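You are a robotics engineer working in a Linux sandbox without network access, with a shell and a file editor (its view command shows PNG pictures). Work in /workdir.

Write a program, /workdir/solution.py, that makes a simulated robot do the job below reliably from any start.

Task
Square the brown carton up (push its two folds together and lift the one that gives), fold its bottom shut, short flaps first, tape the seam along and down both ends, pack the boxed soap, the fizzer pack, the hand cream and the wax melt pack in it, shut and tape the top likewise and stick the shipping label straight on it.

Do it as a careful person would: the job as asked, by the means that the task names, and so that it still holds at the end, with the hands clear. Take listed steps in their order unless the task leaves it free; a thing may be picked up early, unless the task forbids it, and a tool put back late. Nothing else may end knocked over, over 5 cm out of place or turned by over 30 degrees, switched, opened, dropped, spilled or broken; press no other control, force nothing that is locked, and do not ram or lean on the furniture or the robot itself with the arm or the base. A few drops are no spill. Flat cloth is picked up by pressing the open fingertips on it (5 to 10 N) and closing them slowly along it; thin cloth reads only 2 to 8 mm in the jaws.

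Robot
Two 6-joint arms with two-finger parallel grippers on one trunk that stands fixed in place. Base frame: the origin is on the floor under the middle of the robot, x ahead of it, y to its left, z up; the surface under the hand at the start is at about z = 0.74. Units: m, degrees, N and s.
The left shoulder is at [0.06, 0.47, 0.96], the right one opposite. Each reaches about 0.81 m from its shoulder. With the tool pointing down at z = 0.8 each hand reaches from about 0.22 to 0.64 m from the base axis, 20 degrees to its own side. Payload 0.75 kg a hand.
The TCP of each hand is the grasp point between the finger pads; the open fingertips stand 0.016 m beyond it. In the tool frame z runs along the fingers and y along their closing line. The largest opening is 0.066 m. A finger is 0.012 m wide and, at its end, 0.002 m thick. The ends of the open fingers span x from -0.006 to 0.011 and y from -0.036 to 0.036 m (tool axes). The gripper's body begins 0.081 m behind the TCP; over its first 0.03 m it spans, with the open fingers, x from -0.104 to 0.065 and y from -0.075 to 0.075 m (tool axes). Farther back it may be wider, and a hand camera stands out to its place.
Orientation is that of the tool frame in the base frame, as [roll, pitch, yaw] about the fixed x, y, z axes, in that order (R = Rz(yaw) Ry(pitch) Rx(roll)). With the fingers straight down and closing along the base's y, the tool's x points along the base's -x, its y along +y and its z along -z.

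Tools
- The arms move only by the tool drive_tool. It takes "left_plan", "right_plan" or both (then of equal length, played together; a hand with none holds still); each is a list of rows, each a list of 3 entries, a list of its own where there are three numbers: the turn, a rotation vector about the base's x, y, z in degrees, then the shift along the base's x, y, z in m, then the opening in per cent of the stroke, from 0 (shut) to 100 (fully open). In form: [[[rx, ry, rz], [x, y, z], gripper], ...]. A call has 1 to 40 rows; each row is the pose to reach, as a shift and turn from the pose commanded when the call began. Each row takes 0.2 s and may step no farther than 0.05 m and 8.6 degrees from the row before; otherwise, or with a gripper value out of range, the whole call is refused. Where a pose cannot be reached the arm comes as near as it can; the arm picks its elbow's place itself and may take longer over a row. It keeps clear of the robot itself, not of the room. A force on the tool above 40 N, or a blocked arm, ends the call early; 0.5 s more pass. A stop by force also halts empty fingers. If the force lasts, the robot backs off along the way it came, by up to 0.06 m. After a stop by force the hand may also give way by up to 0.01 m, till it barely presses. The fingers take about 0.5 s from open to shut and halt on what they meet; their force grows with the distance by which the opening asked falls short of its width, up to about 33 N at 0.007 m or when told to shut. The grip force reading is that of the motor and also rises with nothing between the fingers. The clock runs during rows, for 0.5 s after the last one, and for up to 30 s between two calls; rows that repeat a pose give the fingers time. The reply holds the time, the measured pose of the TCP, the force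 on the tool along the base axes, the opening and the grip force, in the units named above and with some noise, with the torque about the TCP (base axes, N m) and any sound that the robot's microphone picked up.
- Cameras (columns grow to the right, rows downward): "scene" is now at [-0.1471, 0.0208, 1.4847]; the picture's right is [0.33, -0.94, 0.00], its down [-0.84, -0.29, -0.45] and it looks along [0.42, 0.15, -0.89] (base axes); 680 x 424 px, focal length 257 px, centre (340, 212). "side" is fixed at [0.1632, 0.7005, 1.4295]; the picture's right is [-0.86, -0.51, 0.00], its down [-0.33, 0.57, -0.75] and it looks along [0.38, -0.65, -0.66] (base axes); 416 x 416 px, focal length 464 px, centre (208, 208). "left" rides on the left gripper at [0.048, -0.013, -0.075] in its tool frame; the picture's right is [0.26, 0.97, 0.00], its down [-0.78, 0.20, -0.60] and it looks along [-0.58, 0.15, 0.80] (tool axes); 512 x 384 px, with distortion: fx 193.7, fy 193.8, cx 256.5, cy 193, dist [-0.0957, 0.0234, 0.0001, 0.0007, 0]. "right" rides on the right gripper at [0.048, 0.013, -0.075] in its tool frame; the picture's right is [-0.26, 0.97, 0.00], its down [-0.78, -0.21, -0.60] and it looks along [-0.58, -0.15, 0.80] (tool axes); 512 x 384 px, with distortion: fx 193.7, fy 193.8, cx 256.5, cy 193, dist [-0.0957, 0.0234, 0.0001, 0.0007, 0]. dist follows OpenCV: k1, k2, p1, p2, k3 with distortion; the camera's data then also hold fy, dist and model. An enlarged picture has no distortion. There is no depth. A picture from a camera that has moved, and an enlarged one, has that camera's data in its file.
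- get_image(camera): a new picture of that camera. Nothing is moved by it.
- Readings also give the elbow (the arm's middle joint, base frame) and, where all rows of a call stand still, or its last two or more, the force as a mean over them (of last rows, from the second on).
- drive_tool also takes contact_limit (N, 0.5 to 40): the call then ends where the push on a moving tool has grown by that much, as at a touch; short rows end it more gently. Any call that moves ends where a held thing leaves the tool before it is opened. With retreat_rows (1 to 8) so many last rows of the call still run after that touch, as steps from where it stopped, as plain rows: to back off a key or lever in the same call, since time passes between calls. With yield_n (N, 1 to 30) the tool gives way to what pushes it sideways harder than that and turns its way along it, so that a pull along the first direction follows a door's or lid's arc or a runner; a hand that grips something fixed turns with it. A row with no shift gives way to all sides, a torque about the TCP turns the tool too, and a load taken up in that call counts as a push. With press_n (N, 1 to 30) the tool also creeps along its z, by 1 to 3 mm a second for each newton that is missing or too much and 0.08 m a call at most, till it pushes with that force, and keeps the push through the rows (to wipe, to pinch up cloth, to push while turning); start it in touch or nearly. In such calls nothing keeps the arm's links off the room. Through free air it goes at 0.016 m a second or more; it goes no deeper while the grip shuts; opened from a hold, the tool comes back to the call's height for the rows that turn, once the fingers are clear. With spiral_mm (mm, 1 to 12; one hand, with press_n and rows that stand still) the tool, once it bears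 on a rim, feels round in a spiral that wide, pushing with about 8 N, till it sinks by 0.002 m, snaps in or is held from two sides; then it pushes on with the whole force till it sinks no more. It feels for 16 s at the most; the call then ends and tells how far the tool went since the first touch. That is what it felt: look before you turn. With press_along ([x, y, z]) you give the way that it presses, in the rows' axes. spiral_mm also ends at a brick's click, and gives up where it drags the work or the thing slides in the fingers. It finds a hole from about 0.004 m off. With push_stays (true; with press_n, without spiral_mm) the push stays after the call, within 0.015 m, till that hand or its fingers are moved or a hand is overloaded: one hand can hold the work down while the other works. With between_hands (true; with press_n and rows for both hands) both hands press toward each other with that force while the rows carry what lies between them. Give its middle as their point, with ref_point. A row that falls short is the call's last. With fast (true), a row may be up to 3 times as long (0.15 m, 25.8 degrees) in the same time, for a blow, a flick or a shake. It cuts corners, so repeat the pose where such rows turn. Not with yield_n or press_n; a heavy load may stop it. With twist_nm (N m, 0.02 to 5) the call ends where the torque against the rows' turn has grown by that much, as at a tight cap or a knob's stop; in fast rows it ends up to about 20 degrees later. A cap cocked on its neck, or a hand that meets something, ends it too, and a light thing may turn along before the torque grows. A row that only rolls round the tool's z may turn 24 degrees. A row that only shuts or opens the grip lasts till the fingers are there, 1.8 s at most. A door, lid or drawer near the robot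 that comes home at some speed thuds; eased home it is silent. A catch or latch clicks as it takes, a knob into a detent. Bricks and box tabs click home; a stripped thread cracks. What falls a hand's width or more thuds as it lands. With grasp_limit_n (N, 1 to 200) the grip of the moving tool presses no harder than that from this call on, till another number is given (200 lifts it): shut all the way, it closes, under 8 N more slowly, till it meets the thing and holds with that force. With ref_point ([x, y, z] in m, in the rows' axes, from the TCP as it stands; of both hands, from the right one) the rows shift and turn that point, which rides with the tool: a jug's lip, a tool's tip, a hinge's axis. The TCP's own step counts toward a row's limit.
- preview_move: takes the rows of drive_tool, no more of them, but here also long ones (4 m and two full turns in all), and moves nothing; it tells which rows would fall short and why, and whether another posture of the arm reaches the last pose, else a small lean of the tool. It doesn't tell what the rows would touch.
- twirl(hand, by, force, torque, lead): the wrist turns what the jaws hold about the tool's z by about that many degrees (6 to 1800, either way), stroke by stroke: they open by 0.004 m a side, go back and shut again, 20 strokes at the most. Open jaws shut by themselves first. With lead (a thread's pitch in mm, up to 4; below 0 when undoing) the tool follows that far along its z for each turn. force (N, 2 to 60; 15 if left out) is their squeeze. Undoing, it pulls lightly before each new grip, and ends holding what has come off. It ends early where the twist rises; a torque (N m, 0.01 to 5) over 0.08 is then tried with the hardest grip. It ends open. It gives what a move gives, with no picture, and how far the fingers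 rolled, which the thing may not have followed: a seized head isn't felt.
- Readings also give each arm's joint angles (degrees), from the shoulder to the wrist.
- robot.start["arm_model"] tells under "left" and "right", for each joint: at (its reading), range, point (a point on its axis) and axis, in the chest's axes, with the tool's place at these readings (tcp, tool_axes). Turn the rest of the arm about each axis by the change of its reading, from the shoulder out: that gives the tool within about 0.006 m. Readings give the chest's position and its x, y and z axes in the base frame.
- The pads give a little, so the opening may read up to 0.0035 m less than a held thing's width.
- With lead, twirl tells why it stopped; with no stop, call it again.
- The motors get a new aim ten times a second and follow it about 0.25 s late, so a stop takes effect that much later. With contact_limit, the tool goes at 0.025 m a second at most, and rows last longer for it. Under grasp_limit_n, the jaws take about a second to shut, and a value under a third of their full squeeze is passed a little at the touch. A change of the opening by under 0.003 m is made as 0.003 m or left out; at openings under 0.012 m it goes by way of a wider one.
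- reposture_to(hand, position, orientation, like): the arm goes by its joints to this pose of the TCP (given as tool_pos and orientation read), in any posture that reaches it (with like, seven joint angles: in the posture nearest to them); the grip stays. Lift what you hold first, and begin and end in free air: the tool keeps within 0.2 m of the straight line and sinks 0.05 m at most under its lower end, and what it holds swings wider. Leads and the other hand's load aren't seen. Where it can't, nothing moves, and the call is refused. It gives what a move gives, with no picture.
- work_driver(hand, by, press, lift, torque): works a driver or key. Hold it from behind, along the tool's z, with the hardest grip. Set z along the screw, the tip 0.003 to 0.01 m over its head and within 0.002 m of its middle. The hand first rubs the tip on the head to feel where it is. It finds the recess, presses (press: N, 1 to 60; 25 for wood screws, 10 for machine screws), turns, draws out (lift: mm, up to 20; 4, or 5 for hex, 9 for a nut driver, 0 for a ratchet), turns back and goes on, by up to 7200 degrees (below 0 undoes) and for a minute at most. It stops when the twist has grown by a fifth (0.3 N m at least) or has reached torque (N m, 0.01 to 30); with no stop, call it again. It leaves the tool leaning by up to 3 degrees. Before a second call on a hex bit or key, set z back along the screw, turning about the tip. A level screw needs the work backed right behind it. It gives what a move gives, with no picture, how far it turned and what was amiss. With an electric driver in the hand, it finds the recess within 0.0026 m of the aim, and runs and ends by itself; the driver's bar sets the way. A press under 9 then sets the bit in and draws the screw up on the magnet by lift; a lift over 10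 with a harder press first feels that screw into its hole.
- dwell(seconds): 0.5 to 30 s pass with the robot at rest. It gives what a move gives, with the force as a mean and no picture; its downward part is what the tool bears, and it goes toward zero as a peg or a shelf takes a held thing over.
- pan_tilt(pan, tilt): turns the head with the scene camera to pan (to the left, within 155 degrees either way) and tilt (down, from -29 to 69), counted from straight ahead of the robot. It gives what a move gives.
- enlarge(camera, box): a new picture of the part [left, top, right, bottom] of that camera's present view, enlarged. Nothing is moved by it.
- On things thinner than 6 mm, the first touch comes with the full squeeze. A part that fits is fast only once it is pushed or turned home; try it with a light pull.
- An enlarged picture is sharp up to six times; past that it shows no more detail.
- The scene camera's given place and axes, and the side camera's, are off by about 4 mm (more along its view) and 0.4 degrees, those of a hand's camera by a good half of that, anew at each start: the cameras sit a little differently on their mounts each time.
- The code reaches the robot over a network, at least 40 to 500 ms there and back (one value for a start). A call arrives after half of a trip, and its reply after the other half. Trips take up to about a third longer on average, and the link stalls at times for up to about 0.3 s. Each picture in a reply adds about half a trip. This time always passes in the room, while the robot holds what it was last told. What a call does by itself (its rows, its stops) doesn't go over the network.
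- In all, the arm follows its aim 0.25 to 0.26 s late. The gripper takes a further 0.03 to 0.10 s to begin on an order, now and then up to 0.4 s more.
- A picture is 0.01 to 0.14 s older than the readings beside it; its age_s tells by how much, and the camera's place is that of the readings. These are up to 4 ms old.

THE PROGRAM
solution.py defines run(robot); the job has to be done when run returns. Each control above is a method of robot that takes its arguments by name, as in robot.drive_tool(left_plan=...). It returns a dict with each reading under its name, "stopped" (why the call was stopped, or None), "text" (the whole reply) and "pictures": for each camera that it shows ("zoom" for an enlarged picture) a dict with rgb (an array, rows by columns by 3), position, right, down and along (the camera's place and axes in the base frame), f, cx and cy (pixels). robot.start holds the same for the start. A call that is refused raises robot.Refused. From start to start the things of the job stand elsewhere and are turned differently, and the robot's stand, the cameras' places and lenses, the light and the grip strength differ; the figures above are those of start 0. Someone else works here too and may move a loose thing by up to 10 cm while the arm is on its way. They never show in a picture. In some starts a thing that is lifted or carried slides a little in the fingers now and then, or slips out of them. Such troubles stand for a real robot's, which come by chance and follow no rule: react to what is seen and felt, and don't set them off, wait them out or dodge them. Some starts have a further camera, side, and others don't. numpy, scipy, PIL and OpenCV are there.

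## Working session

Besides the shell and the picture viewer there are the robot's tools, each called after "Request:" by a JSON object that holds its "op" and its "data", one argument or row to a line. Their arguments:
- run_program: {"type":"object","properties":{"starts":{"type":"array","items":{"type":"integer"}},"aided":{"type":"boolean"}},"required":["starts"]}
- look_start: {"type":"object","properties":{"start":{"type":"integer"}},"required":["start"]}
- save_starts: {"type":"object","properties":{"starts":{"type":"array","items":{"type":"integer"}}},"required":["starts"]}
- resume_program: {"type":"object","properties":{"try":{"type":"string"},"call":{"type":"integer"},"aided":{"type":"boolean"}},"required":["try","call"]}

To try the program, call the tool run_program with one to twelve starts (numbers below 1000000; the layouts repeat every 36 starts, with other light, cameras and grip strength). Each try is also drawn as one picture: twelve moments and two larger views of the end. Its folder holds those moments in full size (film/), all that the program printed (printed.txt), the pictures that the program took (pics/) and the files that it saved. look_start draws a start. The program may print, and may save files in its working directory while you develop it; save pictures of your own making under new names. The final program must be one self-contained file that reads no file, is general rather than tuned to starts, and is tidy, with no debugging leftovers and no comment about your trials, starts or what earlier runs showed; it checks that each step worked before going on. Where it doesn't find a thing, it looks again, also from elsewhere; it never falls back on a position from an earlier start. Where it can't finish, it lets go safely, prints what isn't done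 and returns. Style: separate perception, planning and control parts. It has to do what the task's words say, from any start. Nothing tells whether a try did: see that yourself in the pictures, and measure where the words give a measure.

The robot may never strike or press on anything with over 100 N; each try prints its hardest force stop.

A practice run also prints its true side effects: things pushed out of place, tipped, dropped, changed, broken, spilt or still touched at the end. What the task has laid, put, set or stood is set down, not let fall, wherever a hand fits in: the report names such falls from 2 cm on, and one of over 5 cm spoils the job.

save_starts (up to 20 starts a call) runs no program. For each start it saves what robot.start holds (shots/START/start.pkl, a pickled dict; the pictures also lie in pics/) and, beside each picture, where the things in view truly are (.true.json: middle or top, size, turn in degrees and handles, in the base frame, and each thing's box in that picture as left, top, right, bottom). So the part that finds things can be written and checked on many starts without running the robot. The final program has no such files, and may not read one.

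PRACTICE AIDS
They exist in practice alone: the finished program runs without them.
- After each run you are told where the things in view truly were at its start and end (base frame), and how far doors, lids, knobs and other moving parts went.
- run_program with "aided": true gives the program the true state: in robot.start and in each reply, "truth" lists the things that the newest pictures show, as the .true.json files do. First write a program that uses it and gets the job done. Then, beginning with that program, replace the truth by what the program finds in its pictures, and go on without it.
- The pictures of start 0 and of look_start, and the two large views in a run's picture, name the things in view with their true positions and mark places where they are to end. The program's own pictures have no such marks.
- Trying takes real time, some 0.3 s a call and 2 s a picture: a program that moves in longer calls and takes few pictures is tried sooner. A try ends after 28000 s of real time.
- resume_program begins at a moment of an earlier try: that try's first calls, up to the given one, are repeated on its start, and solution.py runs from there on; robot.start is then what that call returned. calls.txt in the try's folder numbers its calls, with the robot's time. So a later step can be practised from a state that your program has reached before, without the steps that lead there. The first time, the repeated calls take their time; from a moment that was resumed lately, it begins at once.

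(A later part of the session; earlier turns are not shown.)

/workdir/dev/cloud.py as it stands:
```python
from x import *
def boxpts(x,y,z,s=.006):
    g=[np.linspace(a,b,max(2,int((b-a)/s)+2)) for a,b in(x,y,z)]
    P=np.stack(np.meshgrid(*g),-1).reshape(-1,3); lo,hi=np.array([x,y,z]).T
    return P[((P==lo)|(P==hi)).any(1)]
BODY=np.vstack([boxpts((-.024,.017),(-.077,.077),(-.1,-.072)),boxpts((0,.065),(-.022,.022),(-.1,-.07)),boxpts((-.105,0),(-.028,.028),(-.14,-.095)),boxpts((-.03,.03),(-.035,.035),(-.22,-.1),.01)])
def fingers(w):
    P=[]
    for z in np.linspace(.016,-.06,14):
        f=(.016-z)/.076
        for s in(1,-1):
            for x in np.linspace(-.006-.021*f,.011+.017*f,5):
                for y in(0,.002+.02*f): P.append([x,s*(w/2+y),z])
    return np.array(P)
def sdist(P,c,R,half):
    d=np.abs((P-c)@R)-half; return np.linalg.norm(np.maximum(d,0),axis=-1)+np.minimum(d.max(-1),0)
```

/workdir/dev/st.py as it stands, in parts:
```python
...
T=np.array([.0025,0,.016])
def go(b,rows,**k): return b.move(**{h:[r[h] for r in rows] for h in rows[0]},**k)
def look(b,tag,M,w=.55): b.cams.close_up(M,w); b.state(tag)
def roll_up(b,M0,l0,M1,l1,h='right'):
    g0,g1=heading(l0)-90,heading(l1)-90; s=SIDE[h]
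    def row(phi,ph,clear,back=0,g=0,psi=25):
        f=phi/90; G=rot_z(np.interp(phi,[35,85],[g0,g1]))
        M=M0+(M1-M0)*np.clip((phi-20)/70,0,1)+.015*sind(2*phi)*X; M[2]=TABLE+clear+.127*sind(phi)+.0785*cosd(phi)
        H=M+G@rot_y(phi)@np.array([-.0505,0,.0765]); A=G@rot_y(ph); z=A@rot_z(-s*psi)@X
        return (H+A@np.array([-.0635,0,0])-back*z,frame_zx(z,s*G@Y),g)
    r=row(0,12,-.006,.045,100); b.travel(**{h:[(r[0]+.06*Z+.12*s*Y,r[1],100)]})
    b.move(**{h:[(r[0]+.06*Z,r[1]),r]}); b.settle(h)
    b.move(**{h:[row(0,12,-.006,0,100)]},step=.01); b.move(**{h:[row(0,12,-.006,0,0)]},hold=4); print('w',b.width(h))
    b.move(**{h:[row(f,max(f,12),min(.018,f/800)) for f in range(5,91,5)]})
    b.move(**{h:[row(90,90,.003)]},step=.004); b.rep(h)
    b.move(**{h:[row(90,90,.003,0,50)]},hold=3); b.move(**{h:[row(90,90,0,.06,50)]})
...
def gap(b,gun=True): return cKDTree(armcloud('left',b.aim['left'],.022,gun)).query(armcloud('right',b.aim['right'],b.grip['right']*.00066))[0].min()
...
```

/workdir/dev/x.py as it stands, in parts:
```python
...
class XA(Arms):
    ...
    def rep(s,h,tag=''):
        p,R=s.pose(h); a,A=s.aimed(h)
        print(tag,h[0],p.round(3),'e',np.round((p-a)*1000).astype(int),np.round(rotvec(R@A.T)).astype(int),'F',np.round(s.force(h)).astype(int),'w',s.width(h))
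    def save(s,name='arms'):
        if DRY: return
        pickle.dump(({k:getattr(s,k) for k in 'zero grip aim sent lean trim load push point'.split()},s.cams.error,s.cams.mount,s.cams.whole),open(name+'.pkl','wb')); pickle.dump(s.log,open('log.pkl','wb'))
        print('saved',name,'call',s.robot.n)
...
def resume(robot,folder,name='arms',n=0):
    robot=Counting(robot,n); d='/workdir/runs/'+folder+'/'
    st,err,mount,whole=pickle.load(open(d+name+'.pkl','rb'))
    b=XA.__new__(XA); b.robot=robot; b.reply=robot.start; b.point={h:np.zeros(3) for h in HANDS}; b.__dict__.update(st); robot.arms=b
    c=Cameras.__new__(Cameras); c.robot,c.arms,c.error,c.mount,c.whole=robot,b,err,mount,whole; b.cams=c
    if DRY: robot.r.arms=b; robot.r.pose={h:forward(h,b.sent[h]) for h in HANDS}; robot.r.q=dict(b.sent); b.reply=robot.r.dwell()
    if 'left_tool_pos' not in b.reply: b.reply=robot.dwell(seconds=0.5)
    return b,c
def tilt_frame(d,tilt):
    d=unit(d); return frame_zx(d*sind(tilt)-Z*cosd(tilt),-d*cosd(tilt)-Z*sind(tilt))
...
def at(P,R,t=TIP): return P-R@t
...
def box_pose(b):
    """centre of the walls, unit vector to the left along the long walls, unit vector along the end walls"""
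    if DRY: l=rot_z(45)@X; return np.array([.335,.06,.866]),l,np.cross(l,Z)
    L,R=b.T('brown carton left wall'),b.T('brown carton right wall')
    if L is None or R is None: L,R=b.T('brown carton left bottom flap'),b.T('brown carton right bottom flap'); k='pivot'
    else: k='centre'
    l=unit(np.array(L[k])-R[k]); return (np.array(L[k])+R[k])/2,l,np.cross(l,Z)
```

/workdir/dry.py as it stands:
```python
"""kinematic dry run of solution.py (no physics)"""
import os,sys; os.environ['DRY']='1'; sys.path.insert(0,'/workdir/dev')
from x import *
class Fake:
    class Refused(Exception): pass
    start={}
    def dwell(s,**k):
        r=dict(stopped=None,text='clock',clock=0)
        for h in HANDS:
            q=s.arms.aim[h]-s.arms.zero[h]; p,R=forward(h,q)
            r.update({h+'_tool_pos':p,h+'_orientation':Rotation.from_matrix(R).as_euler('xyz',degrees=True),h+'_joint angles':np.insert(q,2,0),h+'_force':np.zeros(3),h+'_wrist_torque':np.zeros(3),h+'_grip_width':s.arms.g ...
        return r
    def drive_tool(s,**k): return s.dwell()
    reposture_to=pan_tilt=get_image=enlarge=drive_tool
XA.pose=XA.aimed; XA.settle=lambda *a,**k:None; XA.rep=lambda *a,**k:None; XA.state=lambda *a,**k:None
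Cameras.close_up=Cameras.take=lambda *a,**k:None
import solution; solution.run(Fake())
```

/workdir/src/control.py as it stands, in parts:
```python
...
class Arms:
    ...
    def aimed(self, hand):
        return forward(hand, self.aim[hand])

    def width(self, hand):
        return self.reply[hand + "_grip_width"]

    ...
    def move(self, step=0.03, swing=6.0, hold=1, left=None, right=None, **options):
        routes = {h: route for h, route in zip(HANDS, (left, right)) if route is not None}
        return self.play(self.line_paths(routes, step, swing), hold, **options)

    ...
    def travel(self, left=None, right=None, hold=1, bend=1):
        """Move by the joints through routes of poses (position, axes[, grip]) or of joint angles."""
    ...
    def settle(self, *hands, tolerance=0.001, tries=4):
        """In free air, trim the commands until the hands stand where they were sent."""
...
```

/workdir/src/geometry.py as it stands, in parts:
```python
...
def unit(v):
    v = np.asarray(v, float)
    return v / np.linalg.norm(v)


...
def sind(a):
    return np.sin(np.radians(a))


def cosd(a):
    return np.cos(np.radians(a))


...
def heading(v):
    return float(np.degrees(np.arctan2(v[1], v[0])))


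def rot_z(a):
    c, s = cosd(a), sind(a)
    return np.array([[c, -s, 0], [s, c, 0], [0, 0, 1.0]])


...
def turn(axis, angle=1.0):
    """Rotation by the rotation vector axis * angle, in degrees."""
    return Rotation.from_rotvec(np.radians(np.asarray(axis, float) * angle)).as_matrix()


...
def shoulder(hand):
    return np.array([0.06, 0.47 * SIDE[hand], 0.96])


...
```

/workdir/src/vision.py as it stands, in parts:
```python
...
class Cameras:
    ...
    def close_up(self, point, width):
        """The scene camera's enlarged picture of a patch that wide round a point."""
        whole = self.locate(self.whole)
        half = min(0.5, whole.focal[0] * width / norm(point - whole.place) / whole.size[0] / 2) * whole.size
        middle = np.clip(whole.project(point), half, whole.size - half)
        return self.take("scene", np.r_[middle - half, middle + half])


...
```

```bash
cd /workdir; grep -n "thin_frame\|tilt_frame\|frame_zx" runs/043_start2/solution.py runs/044_start2/solution.py | cut -c1-220; python3 - <<'E'
s=open('/workdir/dev/st.py').read()
s=s.replace("def roll_up(b,M0,l0,M1,l1,h='right'):","def roll_up(b,M0,l0,M1,l1,h='right',below=.127):").replace("TABLE+clear+.127*sind(phi)","TABLE+clear+below*sind(phi)")
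s+='''
def spread(b,M,l,RIM=.847,wait=3):
    w=np.cross(l,Z)
    def push(a,r=.055,off=0,F=0):
        o={}
        for h in HANDS:
            d=-SIDE[h]*w; u=sind(a)*d+cosd(a)*Z; n=-cosd(a)*d+sind(a)*Z
            R=turn(np.cross(-Z,d),np.interp(a,[0,90],[25,5]))@tilt_frame(-SIDE[h]*l,30)
            o[h]=(at(np.r_[M[:2],RIM]+.0765*d+r*u+(.003+off)*n,R,T),R,0,-F*n)
        return o
    r=push(0,.12,.012); b.travel(left=[r['left']],right=[r['right']]); print('gap',gap(b,False))
    go(b,[push(0,off=.012)]); b.settle(*HANDS)
    go(b,[push(t,F=np.interp(t,[0,30],[1,5])) for t in range(0,106,5)],step=.005); b.reply=b.robot.dwell(seconds=wait); look(b,'105',M)
    go(b,[push(t) for t in range(95,29,-10)]+[push(30,.12,.02)],step=.008); look(b,'spread',M)
def pack(b,name,size,P,yaw,M,l,s,y,tau=25,rho=16):
    h='left'; w=np.cross(l,Z); a=rot_z(yaw)@X; a*=np.sign(a@(P-shoulder(h))); R=tilt_frame(a,tau); P=np.r_[P[:2],.748+size[2]+.001]-.005*a
    g=min(100,(size[1]+.016)/.00066)
    b.travel(left=[(P+.2*Z-.08*unit((P-shoulder(h))*[1,1,0]),R,g)]); b.move(left=[(P+.04*Z,R)]); b.settle(h)
    b.move(left=[(P,R)],step=.008); b.move(left=[(P,R,0)],hold=6,grasp_limit_n=12); print(name,b.width(h),b.reply['left_grip_force'])
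    b.move(left=[(P+.03*Z,R),(P+.22*Z-.08*unit((P-shoulder(h))*[1,1,0]),R)],step=.015)
    a=l*np.sign(s); G=turn(np.cross(np.sign(y)*w,Z),rho); R=G@tilt_frame(a,tau)
    C=np.r_[M[:2],.748]+s*l+y*w+Z*(size[1]/2*sind(rho)+size[2]/2*cosd(rho)); P=C+G@(Z*(size[2]/2+.001)-.005*a)
    b.travel(left=[(P+.21*Z-y*w*.6-s*l*.3,R)]); b.settle(h); print(b.aim[h].round())
    b.move(left=[(P+.08*Z-y*w*.3,R),(P+.03*Z,R)],step=.015); b.move(left=[(P,R)],step=.005,hold=2); b.rep(h); b.cams.close_up(M,.45)
    b.move(left=[(P,R,(size[1]+.012)/.00066)],hold=3); b.move(left=[(P+.04*Z-y*w*.3,R),(P+.21*Z-y*w*.6-s*l*.3,R)],step=.015); look(b,'',M,.45)
    t=b.T(name); print(t and (t['centre'],t['yaw'],t['tilt']),'want',C.round(3))
'''
open('/workdir/dev/st.py','w').write(s)
E
cat > solution.py <<'E'
import sys; sys.path.insert(0,'/workdir/dev')
from st import *
def run(robot):
    b,c=resume(robot,'059_start2','lying',245); robot=b.robot; E=np.array([.007,0,0])
    b.travel(left=[PARK]); p,R=b.aimed('right'); b.move(right=[(p+.05*Z-.1*Y,R)]); b.travel(right=[PARK])
    M=np.array([.345,.065,.795]); l=rot_z(45)@X
    roll_up(b,np.array([.337,.131,0]),Y,M,l,below=.055); look(b,'up',M); b.save('upright')
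    M,l,w=box_pose(b); M=M+E; print(M,heading(l))
    spread(b,M,l); b.travel(right=[PARK]); b.save('spread')
    M,l,w=box_pose(b); M=M+E; print(M,heading(l))
    pack(b,'boxed soap',(.078,.05,.03),np.array([.705,.406,0])+E,171,M,l,-.046,.032)
    pack(b,'fizzer pack',(.078,.042,.038),np.array([.603,.423,0])+E,171,M,l,-.046,-.036)
    pack(b,'hand cream',(.085,.036,.032),np.array([.69,.325,0])+E,171,M,l,.046,.038)
    pack(b,'wax melt pack',(.07,.052,.026),np.array([.587,.344,0])+E,171,M,l,.046,-.03)
    b.save()
E
python3 dry.py 2>&1 | grep -v "^(\[0.32\|^\[0.34"
```

```text
runs/043_start2/solution.py:8:    for name,R,t,g in[('open corner 52',tilt_frame(-Y,52),np.array([-.006,0,.016]),100),('open corner 10',tilt_frame(-Y,10),np.array([.011,0,.016]),100),('shut 10',tilt_frame(-Y,10),np.array
runs/043_start2/solution.py:9:        if '52' in name: R=tilt_frame(-Y,38); t=np.array([.011,0,.016])
runs/044_start2/solution.py:10:            d=-SIDE[h]*l; R=turn(l,beta)@tilt_frame(d,52)@rot_z(180)
w 0.066
gap 0.0007366948464772836
Traceback (most recent call last):
  File "/workdir/dry.py", line 17, in <module>
    import solution; solution.run(Fake())
                     ~~~~~~~~~~~~^^^^^^^^
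  File "/workdir/solution.py", line 11, in run
    pack(b,'boxed soap',(.078,.05,.03),np.array([.705,.406,0])+E,171,M,l,-.046,.032)
    ~~~~^^^^^^^^^^^^^^^^^^^^^^^^^^^^^^^^^^^^^^^^^^^^^^^^^^^^^^^^^^^^^^^^^^^^^^^^^^^^
  File "/workdir/dev/st.py", line 123, in pack
    b.move(left=[(P,R)],step=.008); b.move(left=[(P,R,0)],hold=6,grasp_limit_n=12); print(name,b.width(h),b.reply['left_grip_force'])
                                                                                                          ~~~~~~~^^^^^^^^^^^^^^^^^^^
KeyError: 'left_grip_force'
```

```bash
cd /workdir && ls
```

```text
dev
dry.py
m.py
pics
runs
shots
solution.py
src
start0
```

```bash
cd /workdir && cat src/geometry.py src/control.py
```

```text
import numpy as np
from scipy.spatial.transform import Rotation

# ======================================================================
# Geometry and kinematics
# ======================================================================

X, Y, Z = np.eye(3)
HANDS = ("left", "right")
SIDE = {"left": 1, "right": -1}
JOINT_LOW = np.array([-175.0, -104.0, 2.0, -175.0, -105.0, -175.0])
JOINT_HIGH = np.array([175.0, 70.0, 178.0, 175.0, 126.0, 175.0])
UPPER_ARM = np.array([0.06, 0.0, 0.3])
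FOREARM = 0.3
WRIST_TO_TCP = 0.2


class Failure(Exception):
    """A step of the job cannot be carried out."""


def unit(v):
    v = np.asarray(v, float)
    return v / np.linalg.norm(v)


def norm(v):
    return float(np.linalg.norm(v))


def sind(a):
    return np.sin(np.radians(a))


def cosd(a):
    return np.cos(np.radians(a))


def wrap(angle, period=360.0):
    return (angle + period / 2) % period - period / 2


def heading(v):
    return float(np.degrees(np.arctan2(v[1], v[0])))


def rot_z(a):
    c, s = cosd(a), sind(a)
    return np.array([[c, -s, 0], [s, c, 0], [0, 0, 1.0]])


def rot_y(a):
    c, s = cosd(a), sind(a)
    return np.array([[c, 0, s], [0, 1.0, 0], [-s, 0, c]])


def turn(axis, angle=1.0):
    """Rotation by the rotation vector axis * angle, in degrees."""
    return Rotation.from_rotvec(np.radians(np.asarray(axis, float) * angle)).as_matrix()


def rotvec(R):
    return np.degrees(Rotation.from_matrix(R).as_rotvec())


def frame_zx(z, x):
    """Tool axes with the fingers along z and the camera on the side of x."""
    z = unit(z)
    x = unit(x - z * (x @ z))
    return np.column_stack([x, np.cross(z, x), z])


def shoulder(hand):
    return np.array([0.06, 0.47 * SIDE[hand], 0.96])


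def arm_chain(hand, q):
    """Tool position and axes, and a point and the direction of each joint axis."""
    s = -SIDE[hand]
    upper = rot_z(s * q[0]) @ rot_y(q[1])
    elbow = shoulder(hand) + upper @ UPPER_ARM
    fore = upper @ rot_y(q[2])
    wrist = elbow + fore[:, 2] * FOREARM
    hand_axes = fore @ rot_z(s * q[3]) @ rot_y(q[4])
    R = hand_axes @ rot_z(s * q[5])
    points = np.array([shoulder(hand), shoulder(hand), elbow, wrist, wrist, wrist])
    axes = np.array([s * Z, upper[:, 1], upper[:, 1], s * fore[:, 2], hand_axes[:, 1], s * R[:, 2]])
    return wrist + R[:, 2] * WRIST_TO_TCP, R, points, axes


def forward(hand, q):
    return arm_chain(hand, q)[:2]


def jacobian(hand, q, point=None):
    """Shift (m) of a point on the tool and its turn (rad) for a radian of each joint."""
    p, _, points, axes = arm_chain(hand, q)
    return np.vstack([np.cross(axes, (p if point is None else point) - points).T, axes.T])


def postures(hand, p, R):
    """The joint angles that reach a pose: one set for each bend of the wrist, or none."""
    s = -SIDE[hand]
    w = p - R[:, 2] * WRIST_TO_TCP - shoulder(hand)
    a, b, d = norm(UPPER_ARM), FOREARM, norm(w)
    if not 0.05 < d < a + b - 1e-4:
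        return []
    waist = heading(w)
    lean = np.degrees(np.arctan2(np.hypot(w[0], w[1]), w[2]))
    q2 = lean - np.degrees(np.arccos((a * a + d * d - b * b) / (2 * a * d)) + np.arctan2(UPPER_ARM[0], UPPER_ARM[2]))
    q3 = lean + np.degrees(np.arccos((b * b + d * d - a * a) / (2 * b * d))) - q2
    M = (rot_z(waist) @ rot_y(q2 + q3)).T @ R
    bend = np.degrees(np.arccos(np.clip(M[2, 2], -1, 1)))
    return [np.array([s * waist, q2, q3, s * heading(k * M[:, 2]), k * bend, s * heading(k * M[2] * [-1, 1, 0])])
            for k in (1, -1)]


def joint_margin(q):
    return float(min((q - JOINT_LOW).min(), (JOINT_HIGH - q).min()))


def nearest_posture(hand, p, R, like):
    options = postures(hand, p, R)
    if not options:
        raise Failure(f"the {hand} hand cannot reach {np.round(p, 3)}")
    return min(options, key=lambda q: np.abs(q - like).sum())
from geometry import *

# ======================================================================
# Control: soft arms with friction
# ======================================================================

DEADBAND = np.array([0.17, 0.62, 0.40, 0.06, 0.10, 0.18])  # degrees a joint trails its command
SAG = np.array([0.0, 2.5, 1.2, 0.0, 0.0, 0.0])  # degrees for each metre of the hand's lever
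HAND_MASS_CENTRE = np.array([-0.01, 0.0, -0.10])
GIVE = np.array([0.76, 0.30, 0.25, 0.9, 0.4, 2.7])  # degrees a joint yields to a N m
NO_PUSH = np.zeros(3)
STRAIGHT_WRIST = 15.0


class Arms:
    """Moves the hands along true poses, allowing for zero errors, sag and friction of the joints."""

    def __init__(self, robot):
        self.robot = robot
        self.reply = robot.start
        self.zero = {h: np.zeros(6) for h in HANDS}
        self.grip = {h: 100.0 for h in HANDS}
        self.load = {h: (0.0, np.zeros(3)) for h in HANDS}
        self.point = {h: np.zeros(3) for h in HANDS}  # where the hand pushes, in tool axes
        self.aim, self.sent, self.lean, self.trim, self.push = {}, {}, {}, {}, {}
        for h in HANDS:
            self.adopt(h, sagging=True)

    # ---- readings

    def read_pose(self, hand):
        axes = Rotation.from_euler("xyz", self.reply[hand + "_orientation"], degrees=True).as_matrix()
        return np.array(self.reply[hand + "_tool_pos"]), axes

    def read_joints(self, hand):
        q = np.delete(self.reply[hand + "_joint angles"], 2)
        options = postures(hand, *self.read_pose(hand))
        best = min(options, key=lambda o: np.abs(o - q).sum(), default=q)
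        return best if np.abs(best - q).max() < 1 else q

    def joints(self, hand):
        return self.read_joints(hand) + self.zero[hand]

    def pose(self, hand):
        return forward(hand, self.joints(hand))

    def aimed(self, hand):
        return forward(hand, self.aim[hand])

    def width(self, hand):
        return self.reply[hand + "_grip_width"]

    def force(self, hand):
        return np.array(self.reply[hand + "_force"])

    # ---- commands

    def sag(self, hand, q):
        p, R = forward(hand, q)
        weight, centre = self.load[hand]
        return (SAG * jacobian(hand, q, p + R @ HAND_MASS_CENTRE)[2]
                + GIVE * weight * jacobian(hand, q, p + R @ centre)[2])

    def adopt(self, hand, sagging=False):
        """Take the measured pose for the commanded one."""
        q = self.read_joints(hand)
        self.aim[hand] = q + self.zero[hand]
        self.sent[hand] = q + self.sag(hand, q) if sagging else q
        self.lean[hand] = np.zeros(6)
        self.trim[hand] = np.zeros(6)
        self.push[hand] = np.zeros(3)

    def command_rows(self, hand, path):
        """For each step of a path: joints to command, grip, joints aimed at, side of the friction, push."""
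        rows = [(self.sent[hand], self.grip[hand], self.aim[hand], self.lean[hand], self.push[hand])]
        for q, grip, push in path:
            lean = np.clip(rows[-1][3] + (q - rows[-1][2]) / 0.05, -1, 1)
            p, R = forward(hand, q)
            give = GIVE * (push @ jacobian(hand, q, p + R @ self.point[hand])[:3])
            allowance = self.sag(hand, q) + DEADBAND * lean + self.trim[hand] + give
            rows.append((q - self.zero[hand] + allowance, grip, q, lean, push))
        return rows

    @staticmethod
    def smoothed(rows):
        """Split rows that step too far, or change the allowance for friction and load too fast."""
        out = {h: [] for h in rows}
        for i in range(1, len(next(iter(rows.values())))):
            parts = 1
            for h in rows:
                a, b = rows[h][i - 1], rows[h][i]
                (p0, R0), (p1, R1) = forward(h, a[0]), forward(h, b[0])
                parts = max(parts, norm(p1 - p0) / 0.045, norm(rotvec(R1 @ R0.T)) / 8,
                            np.abs(b[0] - b[2] - a[0] + a[2]).max() / 0.65)
            parts = int(np.ceil(parts))
            for h in rows:
                a, b = rows[h][i - 1], rows[h][i]
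                out[h] += [(a[0] + t * (b[0] - a[0]), b[1], a[2] + t * (b[2] - a[2]), b[3], b[4])
                           for t in np.arange(1, parts + 1) / parts]
        return out

    def play(self, paths, hold=1, **options):
        """Run paths {hand: [(joints, grip, push)]} together; False if the robot ended them early."""
        count = max(len(path) for path in paths.values()) + hold
        rows = self.smoothed({h: self.command_rows(h, path + path[-1:] * (count - len(path)))
                              for h, path in paths.items()})
        for first in range(0, len(next(iter(rows.values()))), 40):
            plans = {}
            for h in rows:
                p0, R0 = forward(h, self.sent[h])
                poses = [(*forward(h, row[0]), row[1]) for row in rows[h][first:first + 40]]
                plans[h + "_plan"] = [[rotvec(R @ R0.T).tolist(), (p - p0).tolist(), float(grip)] for p, R, grip in poses]
            self.reply = self.robot.drive_tool(**plans, **options)
            for h in rows:
                self.sent[h], self.grip[h], self.aim[h], self.lean[h], self.push[h] = rows[h][first:first + 40][-1]
            if self.reply["stopped"] or "out of reach" in self.reply["text"]:
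                for h in rows:
                    self.adopt(h)
                return False
        return True

    def line_paths(self, routes, step, swing):
        """Joint paths along straight lines through routes {hand: [(position, axes, grip, push)]}; None keeps a value."""
        now = {h: (*self.aimed(h), self.grip[h], self.push[h]) for h in routes}
        paths = {h: [] for h in routes}
        for i in range(max(len(route) for route in routes.values())):
            goal = {}
            for h, route in routes.items():
                given = tuple(route[min(i, len(route) - 1)]) + (None, None, None)
                goal[h] = [now[h][k] if given[k] is None else given[k] for k in range(4)]
            turns = {h: rotvec(goal[h][1] @ now[h][1].T) for h in routes}
            count = max(max(norm(goal[h][0] - now[h][0]) / step, norm(turns[h]) / swing) for h in routes)
            count = max(1, int(np.ceil(count - 1e-6)))
            for h in routes:
                for part in np.arange(1, count + 1) / count:
                    like = paths[h][-1][0] if paths[h] else self.aim[h]
                    p, push = (now[h][k] + part * (goal[h][k] - now[h][k]) for k in (0, 3))
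                    paths[h].append((nearest_posture(h, p, turn(turns[h], part) @ now[h][1], like), goal[h][2], push))
            now = goal
        return paths

    def move(self, step=0.03, swing=6.0, hold=1, left=None, right=None, **options):
        routes = {h: route for h, route in zip(HANDS, (left, right)) if route is not None}
        return self.play(self.line_paths(routes, step, swing), hold, **options)

    def joint_path(self, hand, start, end, grip):
        samples = [start + t * (end - start) for t in np.linspace(0, 1, 120)]
        poses = [forward(hand, q) for q in samples]
        path, last = [], 0
        for i in range(1, len(samples) - 1):
            (p0, R0), (p1, R1) = poses[last], poses[i + 1]
            if norm(p1 - p0) > 0.03 or np.trace(R1 @ R0.T) < 1 + 2 * cosd(6) or np.abs(samples[i + 1] - samples[last]).max() > 10:
                path.append((samples[i], grip, NO_PUSH))
                last = i
        return path + [(end, grip, NO_PUSH)]

    def bend_over(self, hand, q):
        """Take the wrist through its straight position, which rows cannot follow, to the joint angles q."""
        row = self.command_rows(hand, [(q, self.grip[hand], NO_PUSH)])[-1]
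        p, R = forward(hand, row[0])
        self.reply = self.robot.reposture_to(hand=hand, position=p.tolist(), like=np.insert(row[0], 2, 0).tolist(),
                                             orientation=Rotation.from_matrix(R).as_euler("xyz", degrees=True).tolist())
        self.sent[hand], self.grip[hand], self.aim[hand], self.lean[hand], self.push[hand] = row

    def travel(self, left=None, right=None, hold=1, bend=1):
        """Move by the joints through routes of poses (position, axes[, grip]) or of joint angles."""
        paths = {}
        for h, route in zip(HANDS, (left, right)):
            if route is None:
                continue
            q, grip, paths[h] = self.aim[h], self.grip[h], []
            for goal in route:
                if isinstance(goal, np.ndarray):
                    end = goal
                else:
                    end = nearest_posture(h, goal[0], goal[1], np.array([0, 0, 0, 0, 900.0 * bend, 0]))
                    grip = goal[2] if len(goal) > 2 else grip
                paths[h] += self.joint_path(h, q, end, grip)
                q = end
        for h, path in paths.items():
            straight = [i for i, step in enumerate(path[:-1]) if abs(step[0][4]) < STRAIGHT_WRIST]
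            if straight:
                if straight[0] > 0 and not self.play({h: path[:straight[0]]}, 0):
                    return False
                self.bend_over(h, path[straight[-1] + 1][0])
                paths[h] = path[straight[-1] + 1:]
        return self.play(paths, hold)

    def settle(self, *hands, tolerance=0.001, tries=4):
        """In free air, trim the commands until the hands stand where they were sent."""
        for _ in range(tries):
            off = [h for h in hands if norm(self.pose(h)[0] - self.aimed(h)[0]) > tolerance]
            if not off:
                break
            for h in off:
                error = self.aim[h] - self.joints(h)
                error[np.abs(error) < 0.06] = 0
                self.trim[h] = self.trim[h] + np.clip(error, -1.5, 1.5)
                self.lean[h] = np.where(error != 0, np.sign(error), self.lean[h])
            self.play({h: [(self.aim[h], self.grip[h], NO_PUSH)] for h in off})
```

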